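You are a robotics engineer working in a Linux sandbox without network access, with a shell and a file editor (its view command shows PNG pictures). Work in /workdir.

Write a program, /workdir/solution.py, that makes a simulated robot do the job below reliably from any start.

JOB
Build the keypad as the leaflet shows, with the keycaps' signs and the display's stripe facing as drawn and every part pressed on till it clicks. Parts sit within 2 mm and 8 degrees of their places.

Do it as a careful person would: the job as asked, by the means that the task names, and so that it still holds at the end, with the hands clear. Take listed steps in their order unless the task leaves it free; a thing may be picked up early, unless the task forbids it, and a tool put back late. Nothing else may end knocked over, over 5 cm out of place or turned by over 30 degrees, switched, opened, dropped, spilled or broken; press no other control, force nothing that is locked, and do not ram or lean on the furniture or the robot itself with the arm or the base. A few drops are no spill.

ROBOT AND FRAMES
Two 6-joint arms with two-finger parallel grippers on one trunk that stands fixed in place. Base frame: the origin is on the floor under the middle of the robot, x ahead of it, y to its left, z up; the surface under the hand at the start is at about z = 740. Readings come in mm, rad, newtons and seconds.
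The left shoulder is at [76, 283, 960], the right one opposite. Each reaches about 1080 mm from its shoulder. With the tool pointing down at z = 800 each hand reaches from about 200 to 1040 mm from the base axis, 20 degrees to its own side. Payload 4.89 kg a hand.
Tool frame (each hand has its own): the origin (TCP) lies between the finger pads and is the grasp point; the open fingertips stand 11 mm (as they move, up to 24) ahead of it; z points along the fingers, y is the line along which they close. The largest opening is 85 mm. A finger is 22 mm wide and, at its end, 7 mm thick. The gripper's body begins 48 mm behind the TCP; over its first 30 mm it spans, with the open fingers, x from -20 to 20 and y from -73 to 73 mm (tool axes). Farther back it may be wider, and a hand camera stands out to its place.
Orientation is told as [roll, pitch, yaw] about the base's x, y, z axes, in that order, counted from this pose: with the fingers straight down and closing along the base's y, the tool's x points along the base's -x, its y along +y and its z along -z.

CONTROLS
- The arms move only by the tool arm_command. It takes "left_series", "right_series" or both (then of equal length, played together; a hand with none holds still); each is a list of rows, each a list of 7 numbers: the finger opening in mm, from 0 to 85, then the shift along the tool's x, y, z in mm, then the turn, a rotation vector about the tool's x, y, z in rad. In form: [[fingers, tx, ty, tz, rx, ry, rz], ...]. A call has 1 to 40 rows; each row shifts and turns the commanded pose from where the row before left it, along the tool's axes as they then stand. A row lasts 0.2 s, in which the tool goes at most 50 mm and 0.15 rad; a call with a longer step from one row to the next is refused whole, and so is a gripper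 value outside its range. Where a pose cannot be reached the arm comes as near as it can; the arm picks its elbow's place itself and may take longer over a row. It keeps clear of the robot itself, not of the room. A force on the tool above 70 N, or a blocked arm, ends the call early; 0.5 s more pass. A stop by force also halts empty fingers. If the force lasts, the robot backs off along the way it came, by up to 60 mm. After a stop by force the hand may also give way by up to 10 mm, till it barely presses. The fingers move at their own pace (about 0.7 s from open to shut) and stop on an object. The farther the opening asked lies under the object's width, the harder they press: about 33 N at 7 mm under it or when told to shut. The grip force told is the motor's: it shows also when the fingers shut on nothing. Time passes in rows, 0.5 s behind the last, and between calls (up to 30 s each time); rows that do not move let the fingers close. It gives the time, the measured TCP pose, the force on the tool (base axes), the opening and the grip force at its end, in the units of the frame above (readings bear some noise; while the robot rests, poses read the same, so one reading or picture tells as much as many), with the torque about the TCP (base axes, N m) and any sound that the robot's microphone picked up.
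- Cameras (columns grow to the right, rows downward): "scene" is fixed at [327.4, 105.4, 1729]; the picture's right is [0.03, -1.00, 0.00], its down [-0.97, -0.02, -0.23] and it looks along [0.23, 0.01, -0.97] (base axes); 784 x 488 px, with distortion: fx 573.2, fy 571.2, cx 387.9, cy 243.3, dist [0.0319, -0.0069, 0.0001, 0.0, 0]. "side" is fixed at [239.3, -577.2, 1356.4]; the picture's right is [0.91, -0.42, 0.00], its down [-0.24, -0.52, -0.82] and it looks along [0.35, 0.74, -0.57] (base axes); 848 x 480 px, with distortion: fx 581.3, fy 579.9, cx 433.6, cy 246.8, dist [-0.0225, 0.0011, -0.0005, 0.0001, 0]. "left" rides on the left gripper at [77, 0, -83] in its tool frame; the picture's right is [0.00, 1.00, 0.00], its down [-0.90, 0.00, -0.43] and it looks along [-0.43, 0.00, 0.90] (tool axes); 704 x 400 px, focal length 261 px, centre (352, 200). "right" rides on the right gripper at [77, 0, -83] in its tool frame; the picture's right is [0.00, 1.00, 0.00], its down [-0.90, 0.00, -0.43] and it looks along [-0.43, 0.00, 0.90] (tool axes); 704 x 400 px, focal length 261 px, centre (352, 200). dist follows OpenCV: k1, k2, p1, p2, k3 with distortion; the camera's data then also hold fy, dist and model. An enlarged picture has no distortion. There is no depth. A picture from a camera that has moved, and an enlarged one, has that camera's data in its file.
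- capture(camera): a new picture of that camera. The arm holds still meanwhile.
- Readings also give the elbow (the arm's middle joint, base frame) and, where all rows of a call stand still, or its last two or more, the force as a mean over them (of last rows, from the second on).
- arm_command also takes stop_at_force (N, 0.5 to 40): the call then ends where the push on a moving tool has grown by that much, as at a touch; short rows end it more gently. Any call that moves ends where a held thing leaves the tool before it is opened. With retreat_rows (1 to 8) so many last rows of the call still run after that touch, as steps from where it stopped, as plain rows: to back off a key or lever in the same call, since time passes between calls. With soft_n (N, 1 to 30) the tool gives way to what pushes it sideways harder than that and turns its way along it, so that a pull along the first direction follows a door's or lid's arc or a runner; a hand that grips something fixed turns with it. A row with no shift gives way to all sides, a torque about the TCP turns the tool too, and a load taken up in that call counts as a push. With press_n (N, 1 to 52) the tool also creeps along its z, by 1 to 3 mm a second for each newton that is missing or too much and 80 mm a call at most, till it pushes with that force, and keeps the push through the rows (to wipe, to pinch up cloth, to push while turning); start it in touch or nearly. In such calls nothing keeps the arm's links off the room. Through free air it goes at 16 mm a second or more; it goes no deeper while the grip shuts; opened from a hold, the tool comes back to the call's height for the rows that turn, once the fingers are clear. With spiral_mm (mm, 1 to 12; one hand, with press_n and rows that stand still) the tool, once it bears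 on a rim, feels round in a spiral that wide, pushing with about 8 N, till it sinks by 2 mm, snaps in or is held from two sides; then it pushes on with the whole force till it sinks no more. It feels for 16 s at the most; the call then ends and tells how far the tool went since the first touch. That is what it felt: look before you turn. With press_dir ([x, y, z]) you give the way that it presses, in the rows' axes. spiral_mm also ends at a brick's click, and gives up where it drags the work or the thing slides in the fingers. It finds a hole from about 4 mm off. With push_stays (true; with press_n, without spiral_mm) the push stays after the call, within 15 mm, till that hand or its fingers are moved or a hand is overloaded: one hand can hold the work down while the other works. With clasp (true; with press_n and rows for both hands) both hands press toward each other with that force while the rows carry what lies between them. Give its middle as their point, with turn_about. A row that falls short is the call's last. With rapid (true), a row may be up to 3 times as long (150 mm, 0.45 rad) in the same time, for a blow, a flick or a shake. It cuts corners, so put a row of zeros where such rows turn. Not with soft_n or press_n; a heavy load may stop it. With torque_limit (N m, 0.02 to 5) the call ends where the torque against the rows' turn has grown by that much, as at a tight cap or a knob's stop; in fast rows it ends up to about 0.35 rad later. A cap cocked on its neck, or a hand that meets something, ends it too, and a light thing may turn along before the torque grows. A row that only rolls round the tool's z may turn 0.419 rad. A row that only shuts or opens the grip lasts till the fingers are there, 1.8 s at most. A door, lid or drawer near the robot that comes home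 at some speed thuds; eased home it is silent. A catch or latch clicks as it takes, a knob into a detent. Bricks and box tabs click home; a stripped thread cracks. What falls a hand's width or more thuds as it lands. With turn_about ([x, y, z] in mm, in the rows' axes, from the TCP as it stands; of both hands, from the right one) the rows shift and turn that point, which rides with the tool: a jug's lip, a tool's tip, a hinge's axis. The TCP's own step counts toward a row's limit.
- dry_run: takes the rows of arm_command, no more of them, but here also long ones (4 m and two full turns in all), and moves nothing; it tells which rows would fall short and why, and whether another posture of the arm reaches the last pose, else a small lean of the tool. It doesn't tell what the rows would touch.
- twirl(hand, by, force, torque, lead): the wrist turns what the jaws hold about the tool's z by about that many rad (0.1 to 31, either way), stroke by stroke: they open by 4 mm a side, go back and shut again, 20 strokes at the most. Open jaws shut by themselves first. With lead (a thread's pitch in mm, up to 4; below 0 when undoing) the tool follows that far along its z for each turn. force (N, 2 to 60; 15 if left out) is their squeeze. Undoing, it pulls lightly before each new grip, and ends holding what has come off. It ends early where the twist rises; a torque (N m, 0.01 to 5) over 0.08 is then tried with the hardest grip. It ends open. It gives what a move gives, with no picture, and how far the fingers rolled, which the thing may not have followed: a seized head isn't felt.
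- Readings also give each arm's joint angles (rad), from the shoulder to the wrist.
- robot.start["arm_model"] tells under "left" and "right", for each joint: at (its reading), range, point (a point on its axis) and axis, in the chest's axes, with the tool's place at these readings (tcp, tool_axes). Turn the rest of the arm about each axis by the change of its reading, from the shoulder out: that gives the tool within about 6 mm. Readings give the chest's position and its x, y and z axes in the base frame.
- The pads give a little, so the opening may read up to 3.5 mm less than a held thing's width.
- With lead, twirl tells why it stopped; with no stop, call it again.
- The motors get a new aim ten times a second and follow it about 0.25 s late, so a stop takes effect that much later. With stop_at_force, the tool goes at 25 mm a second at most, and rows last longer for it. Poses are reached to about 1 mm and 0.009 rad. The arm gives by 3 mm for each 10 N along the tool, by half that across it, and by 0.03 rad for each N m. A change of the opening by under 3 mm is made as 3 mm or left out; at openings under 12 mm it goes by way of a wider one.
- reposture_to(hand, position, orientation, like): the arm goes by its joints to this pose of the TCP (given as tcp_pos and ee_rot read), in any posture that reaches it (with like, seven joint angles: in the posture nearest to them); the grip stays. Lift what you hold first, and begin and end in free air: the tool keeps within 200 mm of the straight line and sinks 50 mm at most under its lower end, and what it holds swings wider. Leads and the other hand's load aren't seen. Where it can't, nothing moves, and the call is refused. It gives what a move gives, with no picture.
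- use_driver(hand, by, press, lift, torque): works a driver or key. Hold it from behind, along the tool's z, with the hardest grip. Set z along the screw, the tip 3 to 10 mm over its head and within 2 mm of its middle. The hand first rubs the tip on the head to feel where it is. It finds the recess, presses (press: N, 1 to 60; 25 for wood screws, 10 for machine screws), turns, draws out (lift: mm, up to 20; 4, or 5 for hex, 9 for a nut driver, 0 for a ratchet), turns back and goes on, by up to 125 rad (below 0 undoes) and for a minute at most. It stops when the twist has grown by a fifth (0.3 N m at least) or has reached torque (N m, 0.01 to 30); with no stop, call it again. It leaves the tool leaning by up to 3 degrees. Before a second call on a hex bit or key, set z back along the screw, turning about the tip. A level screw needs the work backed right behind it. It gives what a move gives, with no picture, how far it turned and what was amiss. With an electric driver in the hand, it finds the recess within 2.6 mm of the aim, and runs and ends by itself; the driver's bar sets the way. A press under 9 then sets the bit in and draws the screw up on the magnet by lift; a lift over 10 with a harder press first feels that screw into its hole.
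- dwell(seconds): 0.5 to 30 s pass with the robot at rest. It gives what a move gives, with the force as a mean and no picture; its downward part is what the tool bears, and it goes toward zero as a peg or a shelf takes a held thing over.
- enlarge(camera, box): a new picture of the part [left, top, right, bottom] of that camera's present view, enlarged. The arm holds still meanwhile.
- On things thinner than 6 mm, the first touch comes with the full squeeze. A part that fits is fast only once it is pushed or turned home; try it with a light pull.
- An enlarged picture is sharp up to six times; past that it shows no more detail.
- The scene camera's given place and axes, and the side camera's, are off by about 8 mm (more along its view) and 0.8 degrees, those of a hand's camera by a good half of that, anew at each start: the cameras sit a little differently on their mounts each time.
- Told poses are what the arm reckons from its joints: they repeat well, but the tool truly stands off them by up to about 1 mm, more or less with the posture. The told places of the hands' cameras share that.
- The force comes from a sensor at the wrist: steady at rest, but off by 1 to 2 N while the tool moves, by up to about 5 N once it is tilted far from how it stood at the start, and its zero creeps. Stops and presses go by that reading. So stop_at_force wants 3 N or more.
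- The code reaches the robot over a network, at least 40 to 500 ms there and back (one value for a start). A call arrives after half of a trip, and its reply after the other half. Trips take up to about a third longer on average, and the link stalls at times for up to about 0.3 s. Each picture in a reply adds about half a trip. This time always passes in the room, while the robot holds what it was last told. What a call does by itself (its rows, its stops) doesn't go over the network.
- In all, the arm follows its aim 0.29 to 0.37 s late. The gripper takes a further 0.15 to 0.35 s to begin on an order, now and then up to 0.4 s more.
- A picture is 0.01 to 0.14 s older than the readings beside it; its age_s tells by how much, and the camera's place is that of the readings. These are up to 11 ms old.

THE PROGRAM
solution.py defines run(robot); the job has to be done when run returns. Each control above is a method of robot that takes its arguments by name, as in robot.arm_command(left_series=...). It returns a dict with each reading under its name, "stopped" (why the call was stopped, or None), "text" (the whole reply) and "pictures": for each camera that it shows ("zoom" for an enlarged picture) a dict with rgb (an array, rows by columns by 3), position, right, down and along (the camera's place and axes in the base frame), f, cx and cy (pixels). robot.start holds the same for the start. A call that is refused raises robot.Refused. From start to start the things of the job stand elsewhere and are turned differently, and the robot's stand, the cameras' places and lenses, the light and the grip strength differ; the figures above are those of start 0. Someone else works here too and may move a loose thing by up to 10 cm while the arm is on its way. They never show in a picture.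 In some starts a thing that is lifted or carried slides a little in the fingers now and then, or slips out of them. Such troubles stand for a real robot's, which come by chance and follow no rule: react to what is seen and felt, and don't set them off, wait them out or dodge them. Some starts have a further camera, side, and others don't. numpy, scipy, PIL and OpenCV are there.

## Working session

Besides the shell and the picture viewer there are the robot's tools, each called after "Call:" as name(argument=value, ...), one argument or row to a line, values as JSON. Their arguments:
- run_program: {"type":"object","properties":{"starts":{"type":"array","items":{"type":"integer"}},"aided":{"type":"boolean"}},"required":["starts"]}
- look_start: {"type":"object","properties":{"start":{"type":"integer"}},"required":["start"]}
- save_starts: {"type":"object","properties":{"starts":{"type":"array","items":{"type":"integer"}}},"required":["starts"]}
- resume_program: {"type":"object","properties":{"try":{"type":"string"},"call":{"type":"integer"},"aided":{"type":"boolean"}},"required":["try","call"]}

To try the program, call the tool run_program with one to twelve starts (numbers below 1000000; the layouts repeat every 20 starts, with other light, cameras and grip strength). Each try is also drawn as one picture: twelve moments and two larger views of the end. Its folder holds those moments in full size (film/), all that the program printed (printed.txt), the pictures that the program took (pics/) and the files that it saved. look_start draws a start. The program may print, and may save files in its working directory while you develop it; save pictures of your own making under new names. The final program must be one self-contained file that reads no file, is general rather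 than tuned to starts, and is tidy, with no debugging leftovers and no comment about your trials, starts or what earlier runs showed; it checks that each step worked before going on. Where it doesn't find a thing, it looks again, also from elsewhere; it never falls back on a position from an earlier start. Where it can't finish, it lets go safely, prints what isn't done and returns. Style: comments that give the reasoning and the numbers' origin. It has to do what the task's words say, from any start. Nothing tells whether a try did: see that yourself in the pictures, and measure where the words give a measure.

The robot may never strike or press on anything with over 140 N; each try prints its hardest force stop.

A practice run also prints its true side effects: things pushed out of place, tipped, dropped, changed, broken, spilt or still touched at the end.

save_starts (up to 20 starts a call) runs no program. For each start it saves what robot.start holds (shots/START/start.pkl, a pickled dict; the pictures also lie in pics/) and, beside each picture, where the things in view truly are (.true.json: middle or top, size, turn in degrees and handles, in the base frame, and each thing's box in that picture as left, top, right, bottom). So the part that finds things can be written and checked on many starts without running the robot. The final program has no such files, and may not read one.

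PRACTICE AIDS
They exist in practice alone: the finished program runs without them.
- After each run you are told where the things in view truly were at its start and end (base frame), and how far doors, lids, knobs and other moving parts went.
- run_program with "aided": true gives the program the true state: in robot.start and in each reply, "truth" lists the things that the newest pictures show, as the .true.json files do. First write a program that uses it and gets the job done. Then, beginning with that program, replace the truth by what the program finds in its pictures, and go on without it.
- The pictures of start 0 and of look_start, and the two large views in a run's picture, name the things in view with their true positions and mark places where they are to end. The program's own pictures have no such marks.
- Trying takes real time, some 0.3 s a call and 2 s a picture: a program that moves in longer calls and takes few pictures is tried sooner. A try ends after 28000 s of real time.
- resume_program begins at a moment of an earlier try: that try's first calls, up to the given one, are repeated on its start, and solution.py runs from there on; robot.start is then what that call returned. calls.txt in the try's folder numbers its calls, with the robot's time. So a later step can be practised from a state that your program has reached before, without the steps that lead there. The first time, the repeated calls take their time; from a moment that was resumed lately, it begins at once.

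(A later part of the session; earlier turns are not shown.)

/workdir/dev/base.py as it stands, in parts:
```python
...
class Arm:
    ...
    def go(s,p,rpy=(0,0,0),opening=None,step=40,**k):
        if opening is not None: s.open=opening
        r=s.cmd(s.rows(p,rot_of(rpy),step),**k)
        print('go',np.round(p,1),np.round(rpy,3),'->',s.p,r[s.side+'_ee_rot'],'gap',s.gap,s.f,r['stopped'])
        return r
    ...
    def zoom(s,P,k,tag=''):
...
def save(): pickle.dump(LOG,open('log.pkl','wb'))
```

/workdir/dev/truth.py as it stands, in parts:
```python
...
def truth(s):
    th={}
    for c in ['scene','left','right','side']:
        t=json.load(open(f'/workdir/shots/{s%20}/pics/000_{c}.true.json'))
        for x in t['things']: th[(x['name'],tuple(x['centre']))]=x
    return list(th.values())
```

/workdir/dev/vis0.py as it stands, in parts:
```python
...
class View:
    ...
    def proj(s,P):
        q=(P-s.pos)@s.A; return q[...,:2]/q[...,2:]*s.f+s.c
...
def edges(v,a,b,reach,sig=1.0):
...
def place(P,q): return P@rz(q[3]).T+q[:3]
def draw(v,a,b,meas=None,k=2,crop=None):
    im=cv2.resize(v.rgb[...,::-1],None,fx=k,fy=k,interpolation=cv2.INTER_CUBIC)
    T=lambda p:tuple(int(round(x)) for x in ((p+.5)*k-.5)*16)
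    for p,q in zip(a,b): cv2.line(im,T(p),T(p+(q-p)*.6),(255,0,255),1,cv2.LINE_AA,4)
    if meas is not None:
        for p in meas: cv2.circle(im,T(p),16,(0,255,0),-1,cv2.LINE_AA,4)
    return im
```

View /workdir/start0/pics/000_scene.png

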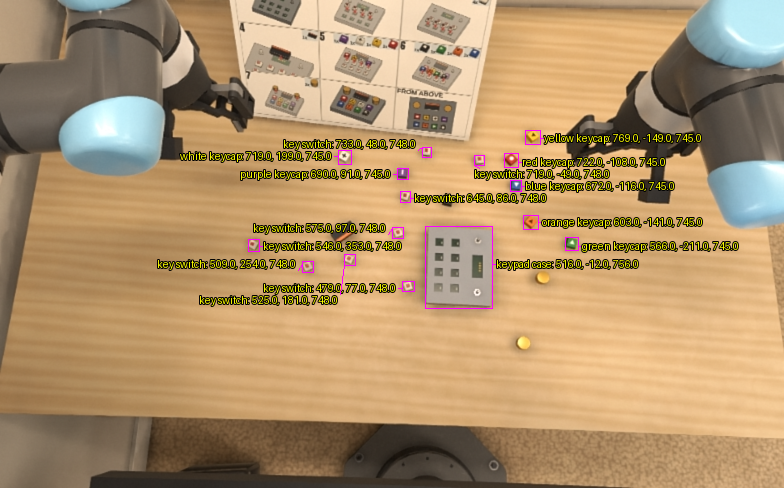

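```bash
cd /workdir; ls view runs/003_start0/pics runs/005_start0/pics | head -150; cat dev/grid.py; cat dev/truth.py; python3 -c "
import pickle
L=pickle.load(open('runs/005_start0/log.pkl','rb'))
for i,e in enumerate(L): print(i,e['tag'],e['side'],e['p'],round(e['pic']['f']),e['gap'])
"
```

```text
runs/003_start0/pics:
000_left.json
000_left.png
000_right.json
000_right.png
000_scene.json
000_scene.png
000_side.json
000_side.png
002_right.json
002_right.png
003_zoom.json
003_zoom.png
006_right.json
006_right.png
007_zoom.json
007_zoom.png
008_zoom.json
008_zoom.png
009_zoom.json
009_zoom.png
010_zoom.json
010_zoom.png
012_zoom.json
012_zoom.png
015_zoom.json
015_zoom.png
019_zoom.json
019_zoom.png
021_right.json
021_right.png
022_zoom.json
022_zoom.png
026_left.json
026_left.png
027_zoom.json
027_zoom.png
029_zoom.json
029_zoom.png
033_left.json
033_left.png
036_left.json
036_left.png
040_left.json
040_left.png
043_left.json
043_left.png
047_left.json
047_left.png

runs/005_start0/pics:
000_left.json
000_left.png
000_right.json
000_right.png
000_scene.json
000_scene.png
000_side.json
000_side.png
002_right.json
002_right.png
003_zoom.json
003_zoom.png
006_right.json
006_right.png
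007_zoom.json
007_zoom.png
009_right.json
009_right.png
010_zoom.json
010_zoom.png
013_right.json
013_right.png
014_zoom.json
014_zoom.png
016_right.json
016_right.png
017_zoom.json
017_zoom.png
020_right.json
020_right.png
021_zoom.json
021_zoom.png
023_right.json
023_right.png
024_zoom.json
024_zoom.png
028_left.json
028_left.png
029_zoom.json
029_zoom.png
031_left.json
031_left.png
032_zoom.json
032_zoom.png
035_left.json
035_left.png
036_zoom.json
036_zoom.png
038_left.json
038_left.png
039_zoom.json
039_zoom.png
042_left.json
042_left.png
043_zoom.json
043_zoom.png
045_left.json
045_left.png
046_zoom.json
046_zoom.png
049_left.json
049_left.png
050_zoom.json
050_zoom.png
059_zoom.json
059_zoom.png
061_zoom.json
061_zoom.png
063_zoom.json
063_zoom.png
066_zoom.json
066_zoom.png
070_zoom.json
070_zoom.png
072_zoom.json
072_zoom.png
076_zoom.json
076_zoom.png
087_zoom.json
087_zoom.png
089_zoom.json
089_zoom.png
091_zoom.json
091_zoom.png
094_zoom.json
094_zoom.png
097_zoom.json
097_zoom.png
100_zoom.json
100_zoom.png
104_zoom.json
104_zoom.png
113_zoom.json
113_zoom.png
116_zoom.json
116_zoom.png
118_zoom.json
118_zoom.png
120_zoom.json
import sys,cv2,numpy as np
out=sys.argv[1]; cols=int(sys.argv[2]); fs=sys.argv[3:]
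ims=[cv2.imread(f) for f in fs]
h=max(i.shape[0] for i in ims); w=max(i.shape[1] for i in ims)
rows=(len(ims)+cols-1)//cols
G=np.zeros((rows*h,cols*w,3),np.uint8)
for k,(i,f) in enumerate(zip(ims,fs)):
    r,c=divmod(k,cols); G[r*h:r*h+i.shape[0],c*w:c*w+i.shape[1]]=i
    cv2.putText(G,f.split('/')[-1][:-4],(c*w+4,r*h+16),0,.5,(255,0,255),1)
s=min(1,1800/G.shape[1],1500/G.shape[0])
if s<1: G=cv2.resize(G,None,fx=s,fy=s,interpolation=cv2.INTER_AREA)
cv2.imwrite(out,G)
import json,numpy as np
def truth(s):
    th={}
    for c in ['scene','left','right','side']:
        t=json.load(open(f'/workdir/shots/{s%20}/pics/000_{c}.true.json'))
        for x in t['things']: th[(x['name'],tuple(x['centre']))]=x
    return list(th.values())
0 case right [515.4 -11.3 850.2] 261 85.0
1 case right [515.4 -11.3 850.2] 470 85.0
2 case right [516.8   8.5 829.9] 261 85.0
3 case right [516.8   8.5 829.9] 470 85.0
4 case right [516.  -11.7 900.5] 261 85.0
5 case right [516.  -11.7 900.5] 470 85.0
6 case right [523.6 -18.6 810. ] 261 85.0
7 case right [523.6 -18.6 810. ] 470 85.0
8 case right [513.8  17.7 850.2] 261 85.0
9 case right [513.8  17.7 850.2] 470 85.0
10 case right [515.5 -11.6 850.9] 261 85.0
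11 case right [515.5 -11.6 850.9] 470 85.0
12 case right [515.9 -12.3 830.6] 261 85.0
13 case right [515.9 -12.3 830.6] 470 85.0
14 case left [515.6 -12.6 850.2] 261 85.0
15 case left [515.6 -12.6 850.2] 470 85.0
16 case left [517.7   7.8 830.4] 261 85.0
17 case left [517.7   7.8 830.4] 470 85.0
18 case left [516.1 -12.2 900.9] 261 85.0
19 case left [516.1 -12.2 900.9] 470 85.0
20 case left [523.6 -19.  810.4] 261 85.0
21 case left [523.6 -19.  810.4] 470 85.0
22 case left [514.   18.1 850.7] 261 85.0
23 case left [514.   18.1 850.7] 470 85.0
24 case left [516.1 -12.6 850.4] 261 85.0
25 case left [516.1 -12.6 850.4] 470 85.0
26 case left [516.3 -12.3 830.4] 261 85.0
27 case left [516.3 -12.3 830.4] 470 85.0
28 switch right [478.8  76.3 800.3] 1304 30.1
29 switch right [479.1  76.5 773.9] 1304 30.1
30 switch held right [479.5  76.7 775.6] 1304 5.9
31 switch held right [478.   77.8 920.2] 1304 5.9
32 switch side left [550.3 149.7 900.9] 1564 85.0
33 switch under left [549.  149.8 825.8] 1565 83.6
34 switch side2 left [550.8 151.1 898.6] 1564 85.0
35 cap right [ 602.6 -141.1  800.1] 1304 32.9
36 cap right [ 601.8 -140.4  767.8] 1304 32.9
37 cap held right [ 601.9 -140.9  767.6] 1304 17.8
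38 cap held right [ 601.8 -141.   919.6] 1304 17.8
39 cap side left [549.3 150.6 900.1] 1564 85.0
40 cap under left [547.4 150.5 824.8] 1566 83.6
41 cap side2 left [551.1 151.  898.6] 1564 84.7
42 knob right [ 501.7 -156.   799.2] 1304 31.5
43 knob right [ 501.9 -156.2  769.2] 1304 31.5
44 knob held right [ 501.9 -156.2  769.2] 1304 21.3
45 knob held right [ 502.1 -156.2  919.1] 1304 21.3
46 knob side left [551.2 150.9 898.6] 1564 84.7
47 knob under left [548.9 150.9 824.7] 1565 83.6
48 knob side2 left [552.2 151.  898.9] 1564 85.0
49 display right [571.2 192.9 800.7] 1304 33.2
50 display right [572.4 194.  776.4] 1304 33.9
51 display held right [571.2 193.3 777.8] 1304 0.0
52 display held right [570.9 192.9 874.2] 1304 0.0
53 display side left [542.8 149.2 902.2] 1564 85.0
54 display under left [543.  151.3 812.4] 1564 84.0
55 display side2 left [551.9 148.  901.9] 1565 85.0
```

```bash
cd /workdir; python3 -c "
import pickle,cv2
L=pickle.load(open('runs/005_start0/log.pkl','rb'))
for i in (28,30,32,35,37,39,42,44,49,50,7,13): cv2.imwrite(f'view/l{i}.png',L[i]['pic']['rgb'][...,::-1])
"; python3 dev/grid.py view/g.png 3 view/l{28,30,32,35,37,39,42,44,49,50,7,13}.png
```

```text
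(no output)
```

View /workdir/view/g.png

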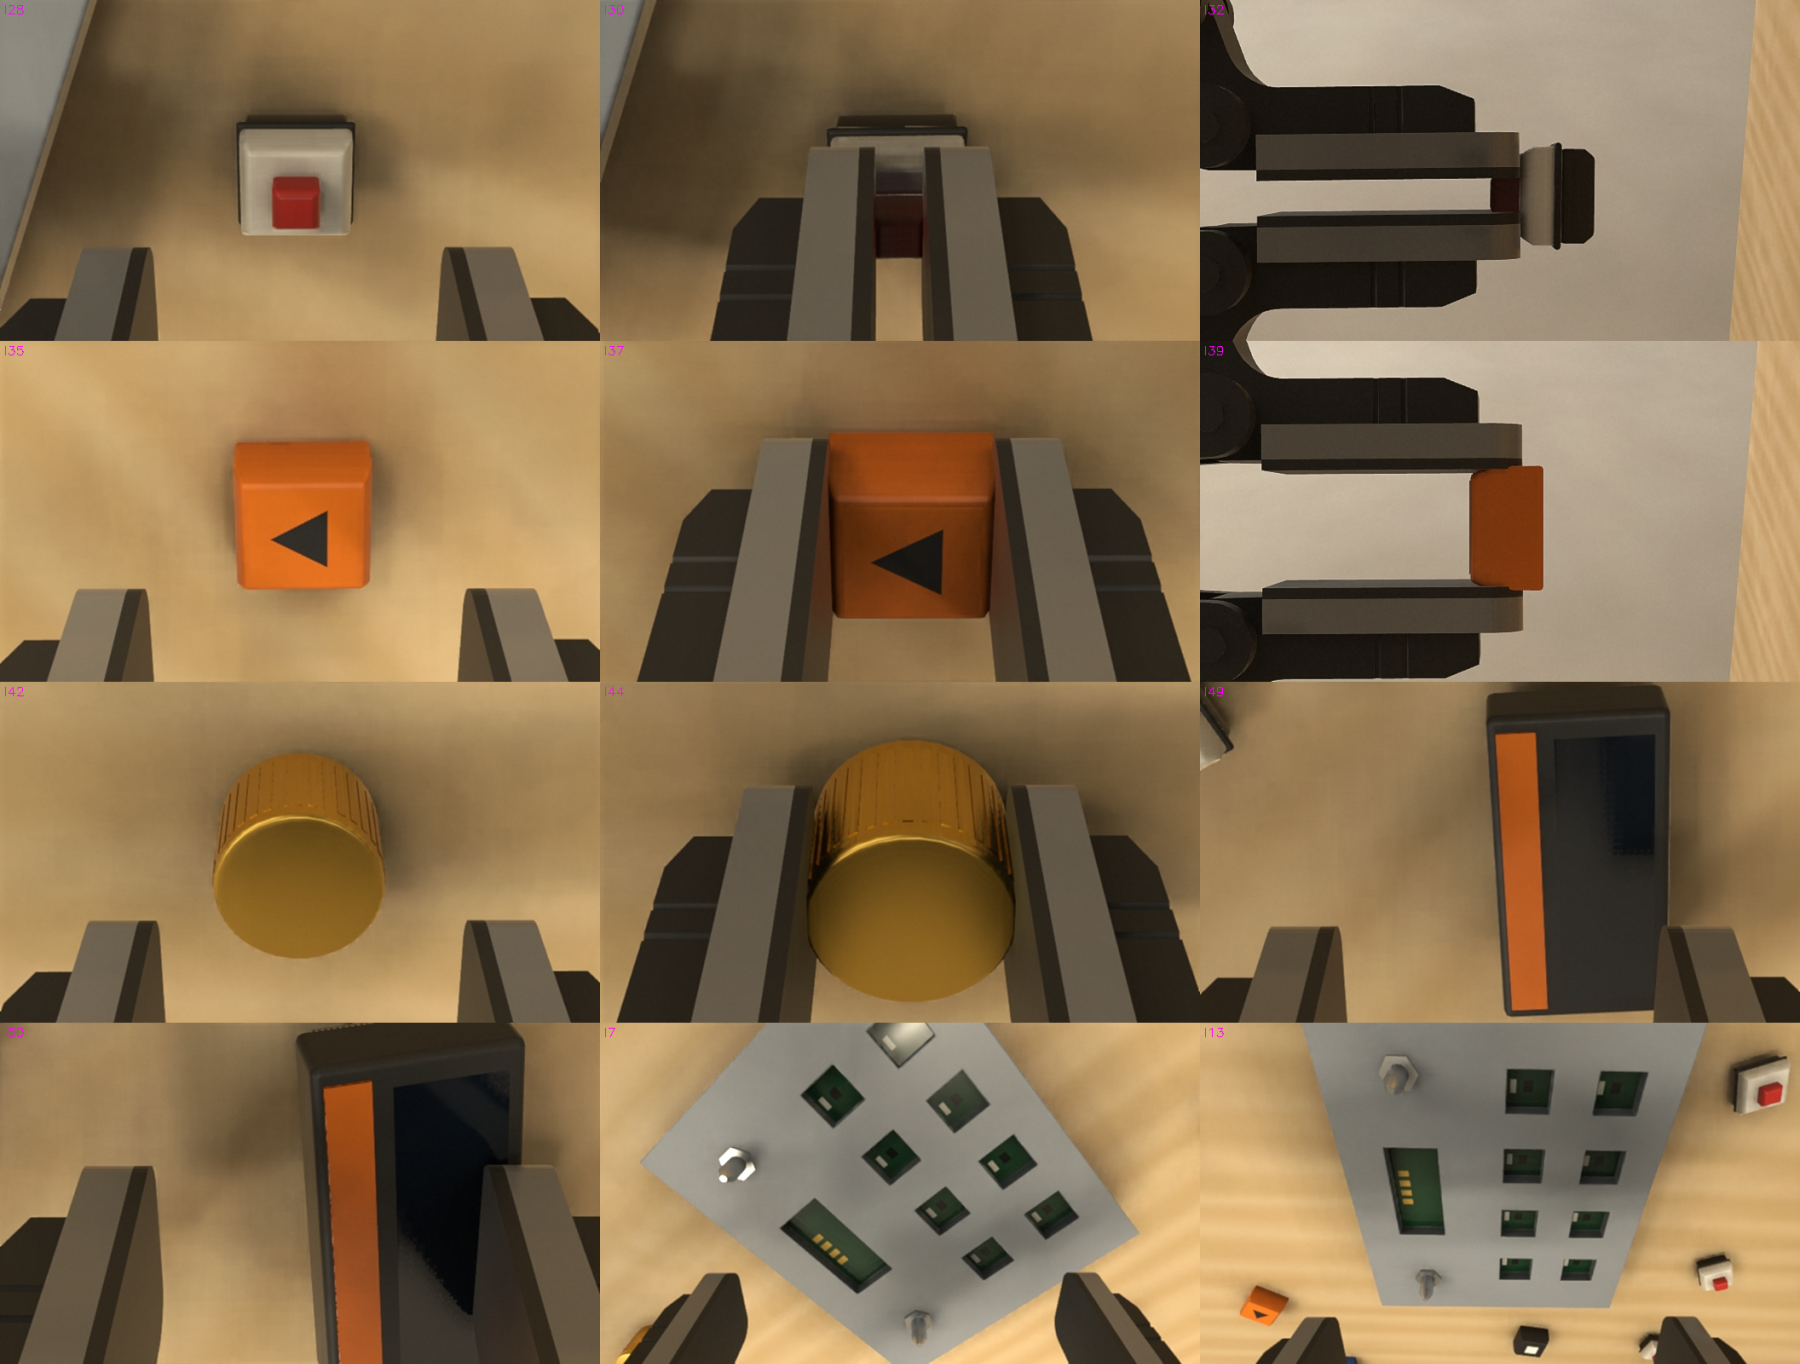

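```bash
cd /workdir; python3 -c "
import sys; sys.path.insert(0,'dev')
from truth import *
for t in truth(0): print({k:v for k,v in t.items() if k!='box'})
import pickle; print(pickle.load(open('dev/cal0.pkl','rb')))
"
cat dev/base.py > solution.py; cat >> solution.py <<'E'
def run(robot):
    R=Arm(robot,'right'); L=Arm(robot,'left')
    L.go((450,450,1000))
    P=dict(red=(722,-108),yellow=(769,-149),blue=(672,-116),orange=(603,-141),green=(566,-211),knob=(502,-156),black=(640,5),purple=(690,91),white=(719,199),display=(578,198),switch=(546,353),switch2=(575,97))
    for name,(x,y) in P.items():
        if name=='switch': continue
        for yaw,back,z in((-70,10,815),(0,0,812),(75,20,830),(20,70,812)):
            a=math.radians(yaw); p=(x-back*math.cos(a),y-back*math.sin(a),z)
            R.go(p,(0,0,a),opening=70); R.zoom((x,y,746),4 if name=='display' else 5,name)
    for u in(-47,47):
        x,y=516-u,-43
        for yaw,back,z in((-70,10,825),(0,0,825),(75,20,830),(20,70,822),(-20,70,822)):
            a=math.radians(yaw); p=(x-back*math.cos(a),y-back*math.sin(a),z)
            R.go(p,(0,0,a),opening=70); R.zoom((x,y,766),6,'shaft%d'%u)
    save()
E
```

```text
{'name': 'keypad case', 'centre': [516.0, -12.0, 756.0], 'size': [136.0, 112.0, 33.0], 'yaw': 179.0, 'tilt': 0, 'foot_top_z': [740.0, 773.0]}
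{'name': 'key switch', 'centre': [546.0, 353.0, 748.0], 'size': [16.0, 16.0, 15.0], 'yaw': 155.0, 'tilt': 0, 'foot_top_z': [740.0, 755.0]}
{'name': 'key switch', 'centre': [575.0, 97.0, 748.0], 'size': [16.0, 16.0, 15.0], 'yaw': -66.0, 'tilt': 0, 'foot_top_z': [740.0, 755.0]}
{'name': 'key switch', 'centre': [509.0, 254.0, 748.0], 'size': [16.0, 16.0, 15.0], 'yaw': 119.0, 'tilt': 0, 'foot_top_z': [740.0, 755.0]}
{'name': 'key switch', 'centre': [733.0, 48.0, 748.0], 'size': [16.0, 16.0, 15.0], 'yaw': -95.0, 'tilt': 0, 'foot_top_z': [740.0, 755.0]}
{'name': 'key switch', 'centre': [645.0, 86.0, 748.0], 'size': [16.0, 16.0, 15.0], 'yaw': 75.0, 'tilt': 0, 'foot_top_z': [740.0, 755.0]}
{'name': 'key switch', 'centre': [479.0, 77.0, 748.0], 'size': [16.0, 16.0, 15.0], 'yaw': -161.0, 'tilt': 0, 'foot_top_z': [740.0, 755.0]}
{'name': 'key switch', 'centre': [719.0, -49.0, 748.0], 'size': [16.0, 16.0, 15.0], 'yaw': 6.0, 'tilt': 0, 'foot_top_z': [740.0, 755.0]}
{'name': 'key switch', 'centre': [525.0, 181.0, 748.0], 'size': [16.0, 16.0, 15.0], 'yaw': 65.0, 'tilt': 0, 'foot_top_z': [740.0, 755.0]}
{'name': 'red keycap', 'centre': [722.0, -108.0, 745.0], 'size': [18.0, 18.0, 10.0], 'yaw': -48.0, 'tilt': 0, 'foot_top_z': [740.0, 750.0]}
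{'name': 'yellow keycap', 'centre': [769.0, -149.0, 745.0], 'size': [18.0, 18.0, 10.0], 'yaw': 36.0, 'tilt': 0, 'foot_top_z': [740.0, 750.0]}
{'name': 'white keycap', 'centre': [719.0, 199.0, 745.0], 'size': [18.0, 18.0, 10.0], 'yaw': -30.0, 'tilt': 0, 'foot_top_z': [740.0, 750.0]}
{'name': 'purple keycap', 'centre': [690.0, 91.0, 745.0], 'size': [18.0, 18.0, 10.0], 'yaw': -5.0, 'tilt': 0, 'foot_top_z': [740.0, 750.0]}
{'name': 'blue keycap', 'centre': [672.0, -116.0, 745.0], 'size': [18.0, 18.0, 10.0], 'yaw': -5.0, 'tilt': 0, 'foot_top_z': [740.0, 750.0]}
{'name': 'orange keycap', 'centre': [603.0, -141.0, 745.0], 'size': [18.0, 18.0, 10.0], 'yaw': 50.0, 'tilt': 0, 'foot_top_z': [740.0, 750.0]}
{'name': 'green keycap', 'centre': [566.0, -211.0, 745.0], 'size': [18.0, 18.0, 10.0], 'yaw': -14.0, 'tilt': 0, 'foot_top_z': [740.0, 750.0]}
{'right': array([-7.07609648e-01, -1.20655234e+00,  9.65797718e+00,  1.87723997e-03,
        5.25072458e-03,  9.67049607e-04,  5.15743350e+02, -1.26743154e+01,
        7.58382133e+02,  3.11896347e+00,  1.36345131e+02,  1.12101999e+02,
        2.70887634e+01, -7.99252842e+00, -3.60642919e+01,  1.41552292e+01,
        4.04224482e+01,  1.83375739e+01,  3.11022184e+01]), 'left': array([-1.06935827e+00, -2.39119014e+00, -2.24439406e+00,  9.33858726e-04,
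       -3.34066759e-03,  1.32951500e-02,  5.15186738e+02, -1.32630329e+01,
        7.59578930e+02,  3.11489613e+00,  1.36507780e+02,  1.12223678e+02,
        2.71065464e+01, -8.00589003e+00, -3.61264397e+01,  1.42761354e+01,
        4.06036057e+01,  1.85277724e+01,  3.11389144e+01])}
```

Call:
run_program(
  starts=[0],
)

```text
start 0: the program ran to its end; ended at 152 s after 109 calls; force stops 0; side effects: none; picture: runs/007_start0/film.png
truly, at the start (base frame, mm): keypad case middle [516.0, -12.0, 756.0], turned 179.0 degrees; key switch middle [546.0, 353.0, 748.0], turned 155.0 degrees; key switch middle [575.0, 97.0, 748.0], turned -66.0 degrees; key switch middle [509.0, 254.0, 748.0], turned 119.0 degrees; key switch middle [733.0, 48.0, 748.0], turned -95.0 degrees; key switch middle [645.0, 86.0, 748.0], turned 75.0 degrees; key switch middle [479.0, 77.0, 748.0], turned -161.0 degrees; key switch middle [719.0, -49.0, 748.0], turned 6.0 degrees; key switch middle [525.0, 181.0, 748.0], turned 65.0 degrees; red keycap middle [722.0, -108.0, 745.0], turned -48.0 degrees; yellow keycap middle [769.0, -149.0, 745.0], turned 36.0 degrees; white keycap middle [719.0, 199.0, 745.0], turned -30.0 degrees; purple keycap middle [690.0, 91.0, 745.0], turned -5.0 degrees; blue keycap middle [672.0, -116.0, 745.0], turned -5.0 degrees; orange keycap middle [603.0, -141.0, 745.0], turned 50.0 degrees; green keycap middle [566.0, -211.0, 745.0], turned -14.0 degrees
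truly, at the end (base frame, mm): keypad case middle [516.0, -12.0, 756.0], turned 179.0 degrees; key switch middle [546.0, 353.0, 748.0], turned 155.0 degrees; key switch middle [575.0, 97.0, 748.0], turned -66.0 degrees; key switch middle [509.0, 254.0, 748.0], turned 119.0 degrees; key switch middle [733.0, 48.0, 748.0], turned -95.0 degrees; key switch middle [675.0, 135.0, 748.0], turned 65.0 degrees; key switch middle [479.0, 77.0, 748.0], turned -161.0 degrees; key switch middle [719.0, -49.0, 748.0], turned 6.0 degrees; key switch middle [525.0, 181.0, 748.0], turned 65.0 degrees; red keycap middle [722.0, -108.0, 745.0], turned -48.0 degrees; yellow keycap middle [769.0, -149.0, 745.0], turned 36.0 degrees; white keycap middle [719.0, 199.0, 745.0], turned -30.0 degrees; purple keycap middle [690.0, 91.0, 745.0], turned -5.0 degrees; blue keycap middle [672.0, -116.0, 745.0], turned -5.0 degrees; orange keycap middle [603.0, -141.0, 745.0], turned 50.0 degrees; green keycap middle [566.0, -211.0, 745.0], turned -14.0 degrees
222] -> [715.7 209.2 811.8] [0.0, 0.002, -1.224] gap 70.3 [0.3 0.2 0.3] None
go [719. 199. 812.] [0. 0. 0.] -> [719.6 199.8 809.4] [0.003, 0.003, 0.002] gap 70.3 [-0.9  0.4  0.5] None
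go [713.8 179.7 830. ] [0.    0.    1.309] -> [714.2 180.5 826.9] [0.004, -0.002, 1.311] gap 70.3 [0.4 0.2 0.5] None
go [653.2 175.1 812. ] [0.    0.    0.349] -> [653.6 176.4 809.6] [0.001, -0.004, 0.347] gap 70.3 [0.1 0.2 0.7] None
go [574.6 207.4 815. ] [ 0.     0.    -1.222] -> [575.2 208.8 811.5] [0.0, -0.002, -1.225] gap 70.3 [0.3 0.1 0.8] None
go [578. 198. 812.] [0. 0. 0.] -> [578.5 198.9 808.7] [0.003, -0.002, 0.0] gap 70.3 [0.3 0.6 0.8] None
go [572.8 178.7 830. ] [0.    0.    1.309] -> [573.1 179.8 826.7] [0.0, -0.002, 1.312] gap 70.3 [-0.3  0.5  0.4] None
go [512.2 174.1 812. ] [0.    0.    0.349] -> [512.8 174.6 808.9] [-0.001, -0.004, 0.349] gap 70.3 [0.1 0.5 0.5] None
go [571.6 106.4 815. ] [ 0.     0.    -1.222] -> [572.9 107.4 811.3] [0.002, 0.002, -1.222] gap 70.3 [0.  0.7 0.2] None
go [575.  97. 812.] [0. 0. 0.] -> [575.5  97.9 808.6] [0.004, 0.002, -0.002] gap 70.3 [-0.4  0.4  0.8] None
go [569.8  77.7 830. ] [0.    0.    1.309] -> [570.8  78.9 826.3] [0.002, 0.002, 1.308] gap 70.3 [0.3 0.6 0.5] None
go [509.2  73.1 812. ] [0.    0.    0.349] -> [510.1  74.7 808.5] [0.0, -0.004, 0.347] gap 70.3 [-0.2  0.2  0.5] None
go [559.6 -33.6 825. ] [ 0.     0.    -1.222] -> [561.  -32.1 821.5] [0.002, -0.003, -1.222] gap 70.3 [-0.4  0.5  0.5] None
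go [563. -43. 825.] [0. 0. 0.] -> [563.5 -41.7 821.4] [0.0, -0.002, 0.0] gap 70.3 [-0.3  0.3  0.6] None
go [557.8 -62.3 830. ] [0.    0.    1.309] -> [558.6 -61.2 826.1] [-0.001, 0.003, 1.307] gap 70.3 [0.1 0.6 0. ] None
go [497.2 -66.9 822. ] [0.    0.    0.349] -> [497.7 -65.1 819. ] [-0.003, -0.004, 0.346] gap 70.3 [-0.1 -0.1  0.5] None
go [497.2 -19.1 822. ] [ 0.     0.    -0.349] -> [498.3 -17.  818.7] [0.0, -0.002, -0.349] gap 70.3 [0.1 0.1 0.6] None
go [465.6 -33.6 825. ] [ 0.     0.    -1.222] -> [466.6 -32.2 821.2] [0.003, -0.002, -1.222] gap 70.3 [0.2 0.5 0.2] None
go [469. -43. 825.] [0. 0. 0.] -> [470.  -41.6 821.6] [0.0, -0.002, 0.0] gap 70.3 [-0.1  0.3  0.7] None
go [463.8 -62.3 830. ] [0.    0.    1.309] -> [464.5 -60.6 826.4] [-0.002, 0.0, 1.309] gap 70.3 [0.  0.2 0.1] None
go [403.2 -66.9 822. ] [0.    0.    0.349] -> [404.5 -65.2 818.6] [-0.004, 0.0, 0.347] gap 70.3 [0.2 0.1 0.5] None
go [403.2 -19.1 822. ] [ 0.     0.    -0.349] -> [404.3 -17.  818.7] [-0.003, 0.0, -0.349] gap 70.3 [-0.4  0.2  0.1] None
```

```bash
cd /workdir; head -30 runs/007_start0/printed.txt; head -20 runs/007_start0/calls.txt | cut -c1-300; python3 -c "
import pickle,cv2,numpy as np
L=pickle.load(open('runs/007_start0/log.pkl','rb'))
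ims=[e['pic']['rgb'][20:380,172:532,::-1] for e in L]
while len(ims)%8: ims.append(ims[0]*0)
G=np.vstack([np.hstack(ims[i:i+8]) for i in range(0,len(ims),8)])
cv2.imwrite('view/g.png',cv2.resize(G,None,fx=.6,fy=.6,interpolation=cv2.INTER_AREA))
"
```

```text
go [ 450  450 1000] [0 0 0] -> [450.1 449.9 999.3] [-0.002, -0.003, 0.0] gap 85.0 [0.3 0.1 0. ] None
go [718.6 -98.6 815. ] [ 0.     0.    -1.222] -> [719.  -98.8 814.5] [0.002, 0.002, -1.22] gap 70.3 [-0.9  0.1  0.1] None
go [ 722. -108.  812.] [0. 0. 0.] -> [ 721.8 -107.8  812.2] [0.004, 0.002, -0.002] gap 70.3 [-0.4  0.6  0.5] None
go [ 716.8 -127.3  830. ] [0.    0.    1.309] -> [ 717.3 -127.1  830.1] [0.004, -0.002, 1.309] gap 70.3 [-0.8  0.4  0.2] None
go [ 656.2 -131.9  812. ] [0.    0.    0.349] -> [ 656.2 -131.6  811.5] [0.001, -0.007, 0.349] gap 70.3 [0.1 0.3 0.4] None
go [ 765.6 -139.6  815. ] [ 0.     0.    -1.222] -> [ 765.3 -139.3  814.8] [-0.004, 0.003, -1.223] gap 70.3 [-0.6  0.4  0.8] None
go [ 769. -149.  812.] [0. 0. 0.] -> [ 769.  -148.6  812.5] [0.0, 0.003, 0.0] gap 70.3 [-0.3 -0.3  0.2] None
go [ 763.8 -168.3  830. ] [0.    0.    1.309] -> [ 763.7 -167.7  830.8] [0.0, 0.0, 1.309] gap 70.3 [-0.1  0.   0.2] None
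go [ 703.2 -172.9  812. ] [0.    0.    0.349] -> [ 703.2 -172.6  812.8] [-0.002, -0.004, 0.347] gap 70.3 [-0.1  0.5  0.1] None
go [ 668.6 -106.6  815. ] [ 0.     0.    -1.222] -> [ 668.8 -106.1  815.3] [0.0, -0.004, -1.222] gap 70.3 [-0.1  0.2  0.5] None
go [ 672. -116.  812.] [0. 0. 0.] -> [ 672.5 -115.6  812.6] [0.001, -0.004, 0.002] gap 70.3 [-0.2  0.   0.2] None
go [ 666.8 -135.3  830. ] [0.    0.    1.309] -> [ 667.6 -135.4  830.1] [-0.002, -0.004, 1.314] gap 70.3 [-0.3  0.2 -0.1] None
go [ 606.2 -139.9  812. ] [0.    0.    0.349] -> [ 606.9 -139.4  812.3] [0.0, -0.004, 0.351] gap 70.3 [-0.1  0.4  0.3] None
go [ 599.6 -131.6  815. ] [ 0.     0.    -1.222] -> [ 599.5 -130.9  814.5] [0.002, 0.0, -1.223] gap 70.3 [-0.1  0.2  0.4] None
go [ 603. -141.  812.] [0. 0. 0.] -> [ 603.3 -140.4  811.9] [0.004, 0.0, 0.0] gap 70.3 [-0.2  0.2  0.2] None
go [ 597.8 -160.3  830. ] [0.    0.    1.309] -> [ 597.8 -159.2  829.2] [0.0, -0.002, 1.309] gap 70.3 [0.3 0.7 0.2] None
go [ 537.2 -164.9  812. ] [0.    0.    0.349] -> [ 536.8 -164.   811.6] [-0.002, -0.004, 0.347] gap 70.3 [-0.5  0.2  0.8] None
go [ 562.6 -201.6  815. ] [ 0.     0.    -1.222] -> [ 562.8 -200.8  814.2] [-0.002, 0.0, -1.224] gap 70.3 [-0.4  0.4  0.3] None
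go [ 566. -211.  812.] [0. 0. 0.] -> [ 565.6 -210.3  811.5] [0.0, 0.0, 0.002] gap 70.3 [0.  0.1 0.5] None
go [ 560.8 -230.3  830. ] [0.    0.    1.309] -> [ 560.9 -229.8  828.9] [0.0, -0.003, 1.311] gap 70.3 [0.  0.3 0.4] None
go [ 500.2 -234.9  812. ] [0.    0.    0.349] -> [ 500.3 -233.8  811.2] [0.002, -0.003, 0.346] gap 70.3 [0.3 0.1 0.4] None
go [ 498.6 -146.6  815. ] [ 0.     0.    -1.222] -> [ 498.8 -145.8  813.4] [-0.002, -0.003, -1.22] gap 70.3 [0.1 0.  0.1] None
go [ 502. -156.  812.] [0. 0. 0.] -> [ 502.5 -155.5  810.7] [0.0, -0.004, 0.0] gap 70.3 [-0.7  0.5  0.3] None
go [ 496.8 -175.3  830. ] [0.    0.    1.309] -> [ 497.5 -174.2  828.5] [-0.002, -0.002, 1.311] gap 70.3 [ 0.   0.4 -0.1] None
go [ 436.2 -179.9  812. ] [0.    0.    0.349] -> [ 436.8 -178.8  811. ] [-0.002, -0.002, 0.353] gap 70.3 [0.2 0.4 0.4] None
go [636.6  14.4 815. ] [ 0.     0.    -1.222] -> [637.1  15.2 813.6] [-0.003, 0.0, -1.222] gap 70.3 [-0.5  0.3  0.5] None
go [640.   5. 812.] [0. 0. 0.] -> [640.2   6.1 810.4] [0.0, 0.0, 0.002] gap 70.3 [-0.1  0.5  0.6] None
go [634.8 -14.3 830. ] [0.    0.    1.309] -> [635.5 -13.7 828.1] [0.002, -0.003, 1.311] gap 70.3 [0.1 0.2 0.4] None
go [574.2 -18.9 812. ] [0.    0.    0.349] -> [574.8 -18.  810.2] [0.003, 0.0, 0.347] gap 70.3 [0.  0.2 0. ] None
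go [686.6 100.4 815. ] [ 0.     0.    -1.222] -> [686.8 101.  812.2] [-0.002, 0.004, -1.225] gap 70.3 [-0.1 -0.5  0.5] None
1 1.9 s arm_command
2 4.6 s arm_command
3 4.7 s enlarge
4 7.3 s arm_command
5 7.5 s enlarge
6 10.3 s arm_command
7 10.4 s enlarge
8 12.6 s arm_command
9 12.7 s enlarge
10 15.9 s arm_command
11 16.1 s enlarge
12 18.7 s arm_command
13 18.8 s enlarge
14 21.6 s arm_command
15 21.7 s enlarge
16 23.9 s arm_command
17 24.1 s enlarge
18 27.3 s arm_command
19 27.4 s enlarge
20 30.0 s arm_command
```

View /workdir/view/g.png

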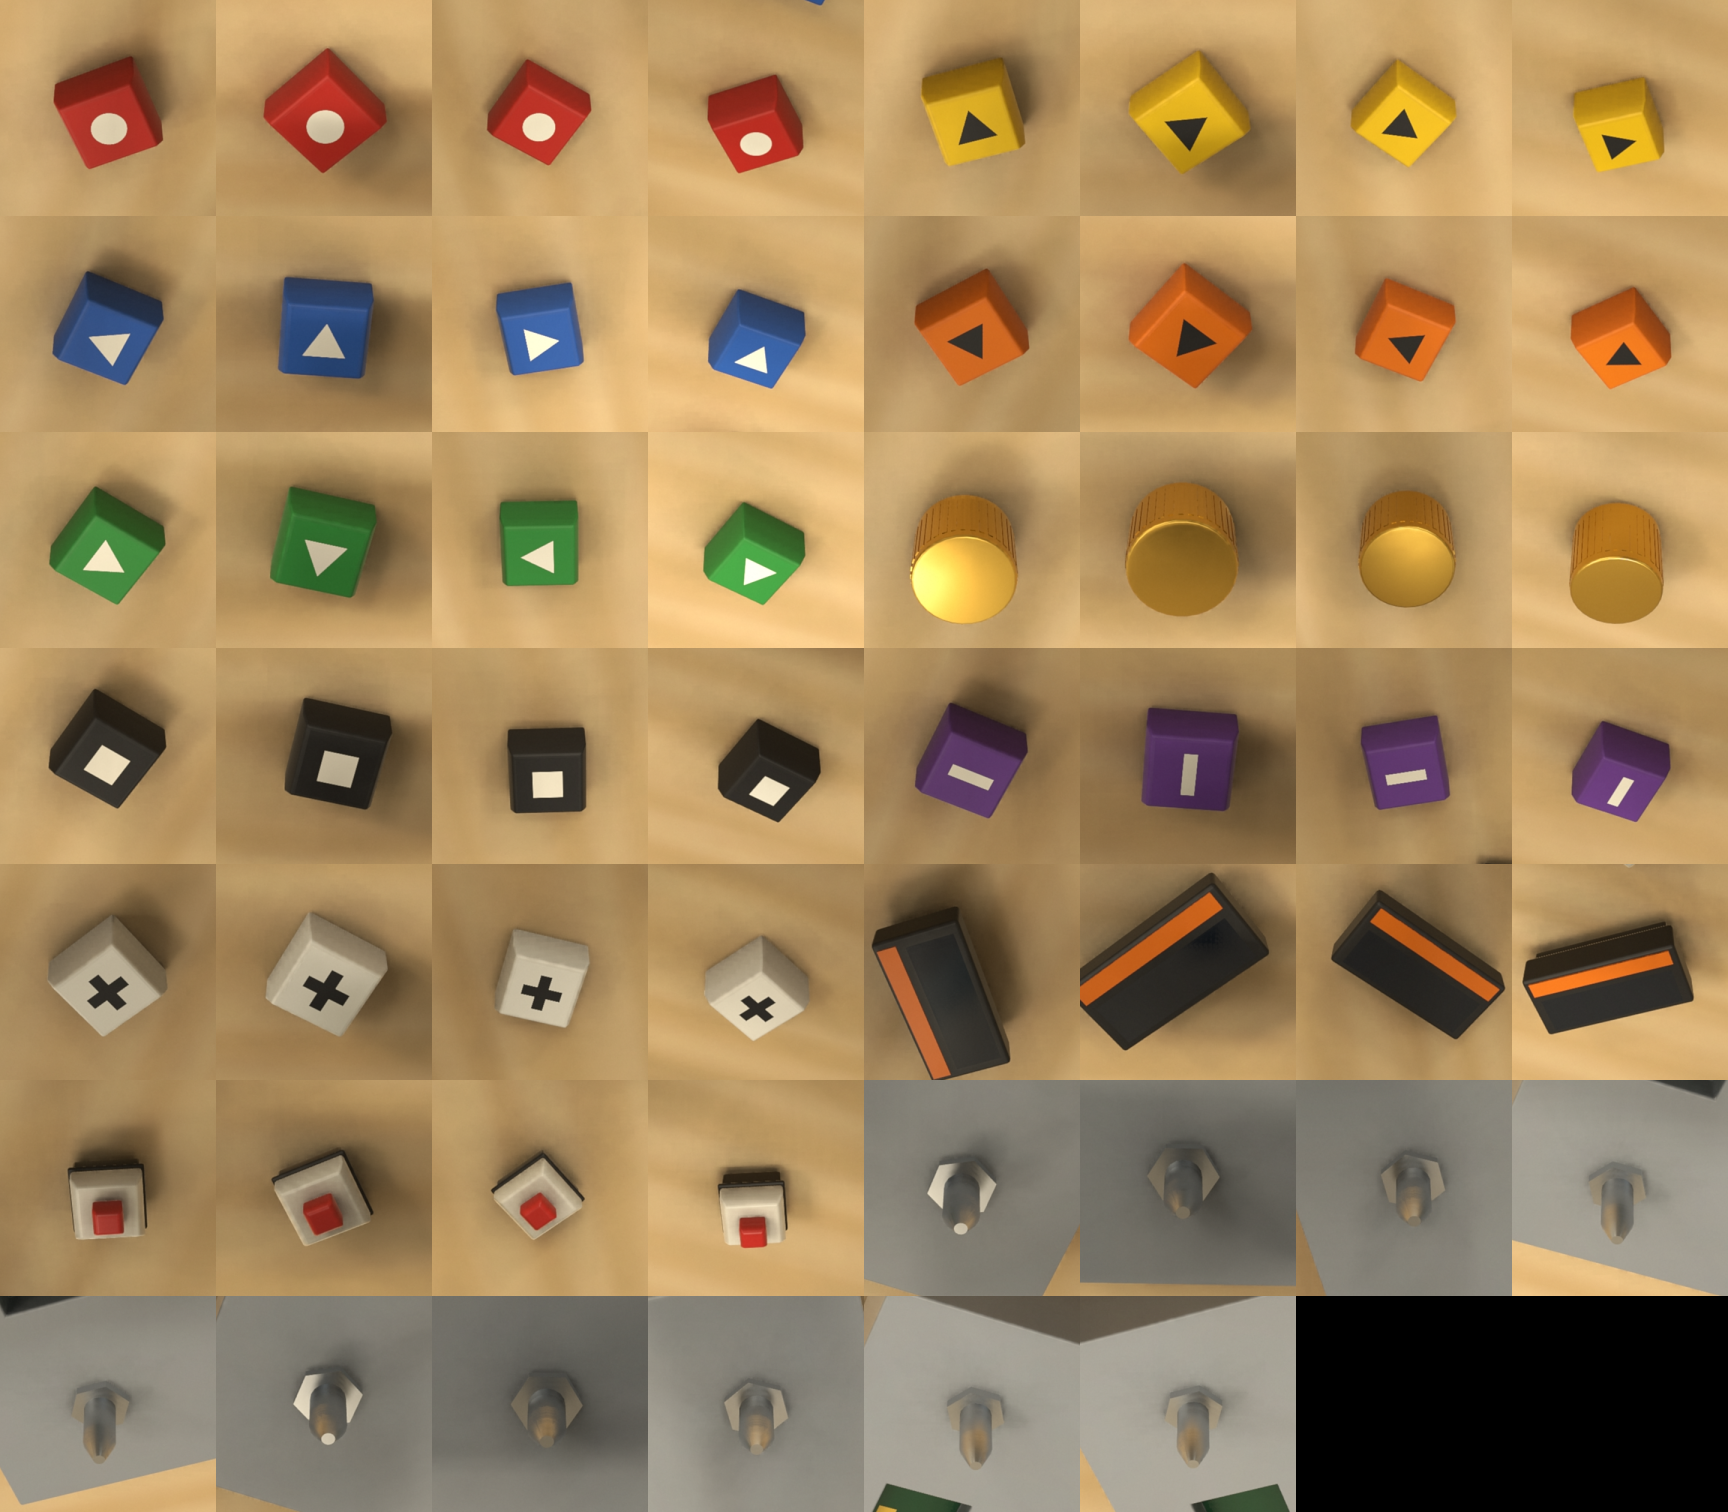

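```bash
cd /workdir; cat > dev/t7.py <<'E'
import sys; sys.path.insert(0,'dev')
from vis0 import *
L=pickle.load(open('runs/007_start0/log.pkl','rb'))
cal=pickle.load(open('dev/cal0.pkl','rb'))['right']
def ring(w,d,z,r=0,c=(0,0)):
    if r==0: P=np.array([[-w/2,-d/2],[w/2,-d/2],[w/2,d/2],[-w/2,d/2]])
    else: P=np.array([[-w/2,-d/2+r],[-w/2+r,-d/2],[w/2-r,-d/2],[w/2,-d/2+r],[w/2,d/2-r],[w/2-r,d/2],[-w/2+r,d/2],[-w/2,d/2-r]])
    return np.c_[P+c,np.full(len(P),z)]
def circ(d,z,n=32): a=np.arange(n)*2*np.pi/n; return np.c_[d/2*np.cos(a),d/2*np.sin(a),np.full(n,z)]
def poly(P,z): return np.c_[np.array(P,float),np.full(len(P),z)]
def capbody(g): return [np.vstack([ring(g[0],g[0],.3,.3),ring(g[0],g[0],g[1],.3),ring(g[2],g[2],g[3],.3)])]
cb=[18,6,16,10.2]
def tri(g): return poly([[g[0],0],[-g[1],g[2]],[-g[1],-g[2]]],g[3])
def plus(g): a,b=g[:2]; return poly([[a,b],[b,b],[b,a],[-b,a],[-b,b],[-a,b],[-a,-b],[-b,-b],[-b,-a],[b,-a],[b,-b],[a,-b]],g[2])
M=dict(
 red=((722,-108,-48),cb+[7.4,10.3],lambda g:(capbody(g),[circ(g[4],g[5])])),
 yellow=((769,-149,36+90),cb+[4.5,3,3.8,10.3],lambda g:(capbody(g),[tri(g[4:])])),
 blue=((672,-116,-5+180),cb+[4.5,3,3.8,10.3],lambda g:(capbody(g),[tri(g[4:])])),
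 orange=((603,-141,50-90),cb+[4.5,3,3.8,10.3],lambda g:(capbody(g),[tri(g[4:])])),
 green=((566,-211,-14),cb+[4.5,3,3.8,10.3],lambda g:(capbody(g),[tri(g[4:])])),
 black=((640,5,-14),cb+[6.4,10.3],lambda g:(capbody(g),[ring(g[4],g[4],g[5])])),
 purple=((690,91,-5),cb+[8.4,2.6,10.3],lambda g:(capbody(g),[ring(g[4],g[5],g[6])])),
 white=((719,199,-30),cb+[4.2,1.2,10.3],lambda g:(capbody(g),[plus(g[4:])])),
 knob=((502,-156,0),[21,0,21,15.5],lambda g:([np.vstack([circ(g[0],g[1]),circ(g[2],g[3])])],[circ(g[2],g[3])])),
 display=((578,198,-52+180),[44,22,5,11,40,18,1.4,38,4,8,11],lambda g:([np.vstack([ring(g[0],g[1],g[2],.4),ring(g[0],g[1],g[3],.4)]),np.vstack([ring(g[4],g[5],g[6]),ring(g[4],g[5],g[2])])],[ring(g[7],g[8],g[10],0,(0,g[9]))])),
 switch2=((575,97,-66),[6,14.8,14.2,9,11.8,11,15.5,5,6,13.6,1.4],lambda g:([np.vstack([ring(g[0],g[0],11,.2),ring(g[0],g[0],g[1],.2)]),np.vstack([ring(g[2],g[2],g[8],.3),ring(g[2],g[2],g[3],.3),ring(g[4],g[4],g[5],.3)]),np.vstack([ring(g[6],g[6],g[7]),ring(g[6],g[6],g[8])]),np.vstack([ring(g[9],g[9],g[10]),ring(g[9],g[9],g[7])])],[])),
)
def pieces(v,model,q,step=2.):
    solids,marks=model; P=np.vstack(solids+marks); uv=v.proj(place(P,q)); o=0; I=[]; hulls=[]
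    for k,s in enumerate(solids+marks):
        idx=np.arange(o,o+len(s)); o+=len(s); front=list(hulls)
        if k<len(solids):
            idx=idx[cv2.convexHull(uv[idx].astype('f4'),returnPoints=False)[:,0]]; hulls.append(uv[idx].astype('f4'))
        else: front=[]
        for i,j in zip(idx,np.roll(idx,-1)):
            l=np.linalg.norm(P[i]-P[j])
            if l<.7: continue
            n=max(1,round(l/step))
            for t in range(n):
                m=uv[i]+(uv[j]-uv[i])*(t+.5)/n
                if all(cv2.pointPolygonTest(h,tuple(m.tolist()),True)<-2 for h in front): I.append((i,j,(t+.1)/n,(t+.9)/n))
    return np.array(I)
def ends(model,I):
    P=np.vstack(model[0]+model[1]); a,b=P[I[:,0].astype(int)],P[I[:,1].astype(int)]
    return a+(b-a)*I[:,2:3],a+(b-a)*I[:,3:4]
ims=[]
for name,(q0,g0,mk) in M.items():
    V=[View(e['pic'],cal[:6]) for e in L if e['tag']==name]; g0=np.array(g0,float)
    q=np.array([q0[0],q0[1],739.4,math.radians(q0[2])])
    G=[np.sqrt(sum(cv2.Sobel(cv2.GaussianBlur(v.lab,(0,0),3),cv2.CV_32F,*d)**2 for d in((1,0),(0,1))).sum(2)) for v in V]
    Ps=[sum(ends(mk(g0),pieces(v,mk(g0),q)))/2 for v in V]; best=(0,)
    R=10 if name in('display','black') else 3
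    for da in np.radians([-4,-2,0,2,4]):
      for dx in np.arange(-R,R,.5):
        for dy in np.arange(-R,R,.5):
            qq=q+[dx,dy,0,da]; sc=0
            for v,g,P in zip(V,G,Ps):
                p=v.proj(place(P,qq)).astype(int); sc+=np.sqrt(g[np.clip(p[:,1],0,399),np.clip(p[:,0],0,703)]).sum()
            if sc>best[0]: best=(sc,qq)
    x=np.r_[best[1],g0]
    for reach in(10,7,5,4,3):
        D=[]
        for v in V:
            I=pieces(v,mk(x[4:]),x[:4]); a,b=ends(mk(x[4:]),I); m,n,ok,c=edges(v,v.proj(place(a,x[:4])),v.proj(place(b,x[:4])),reach); D.append((I,m,n,ok))
        def F(x):
            mod=mk(x[4:]); return np.concatenate([((v.proj(place(sum(ends(mod,I))/2,x[:4]))-m)*n).sum(1)[ok] for v,(I,m,n,ok) in zip(V,D)]+[(x[4:]-g0)*.2,[(x[2]-739.4)*.5]])
        x=least_squares(F,x,loss='cauchy',f_scale=.7).x
    print(name,x[:3],round(math.degrees(x[3]),1),x[4:].round(2),np.median(np.abs(F(x))).round(2))
    for v,(I,m,n,ok) in list(zip(V,D))[1::2]:
        a,b=ends(mk(x[4:]),I); ims.append(draw(v,v.proj(place(a,x[:4])),v.proj(place(b,x[:4])),m[ok],1)[50:350,202:502])
while len(ims)%6: ims.append(ims[0]*0)
cv2.imwrite('view/g.png',np.vstack([np.hstack(ims[i:i+6]) for i in range(0,len(ims),6)]))
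E
python3 dev/t7.py
```

```text
red [ 721.805 -108.784  738.844] -47.7 [17.82  7.28 15.95 10.15  7.52 10.84] 0.35
yellow [ 768.975 -149.369  738.712] 126.2 [17.88  7.51 15.81 10.24  4.04  3.06  4.06 10.74] 0.43
blue [ 671.532 -116.422  738.426] 175.0 [17.86  7.47 14.97 11.05  4.32  3.17  4.31 10.9 ] 0.43
orange [ 602.536 -141.43   738.481] -39.7 [17.92  7.34 15.79 10.26  4.2   3.08  4.2  10.78] 0.18
green [ 565.483 -212.05   738.707] -13.7 [17.88  7.06 15.51 10.42  4.38  3.21  4.36 10.8 ] 0.35
black [638.428   7.013 738.496] -13.3 [17.85  7.25 15.65 10.38  6.89 10.83] 0.35
purple [689.801  90.45  738.408] -5.1 [17.87  7.47 15.6  10.39  9.15  2.75 10.83] 0.14
white [718.579 198.547 738.778] -30.0 [18.12  6.69 15.68 10.22  4.44  1.25 10.59] 0.57
knob [ 500.697 -157.855  739.314] 17.5 [22.08 -0.89 21.69 15.8 ] 0.57
display [572.215 192.19  739.66 ] 127.9 [43.82 21.7   4.35 12.23 40.   18.27  0.94 40.43  4.89  7.52 13.16] 0.35
switch2 [574.914  95.994 738.828] -66.5 [ 5.85 14.17 14.58  8.32 13.55  9.85 15.38  5.04  6.13 13.5   1.1 ] 0.57
```

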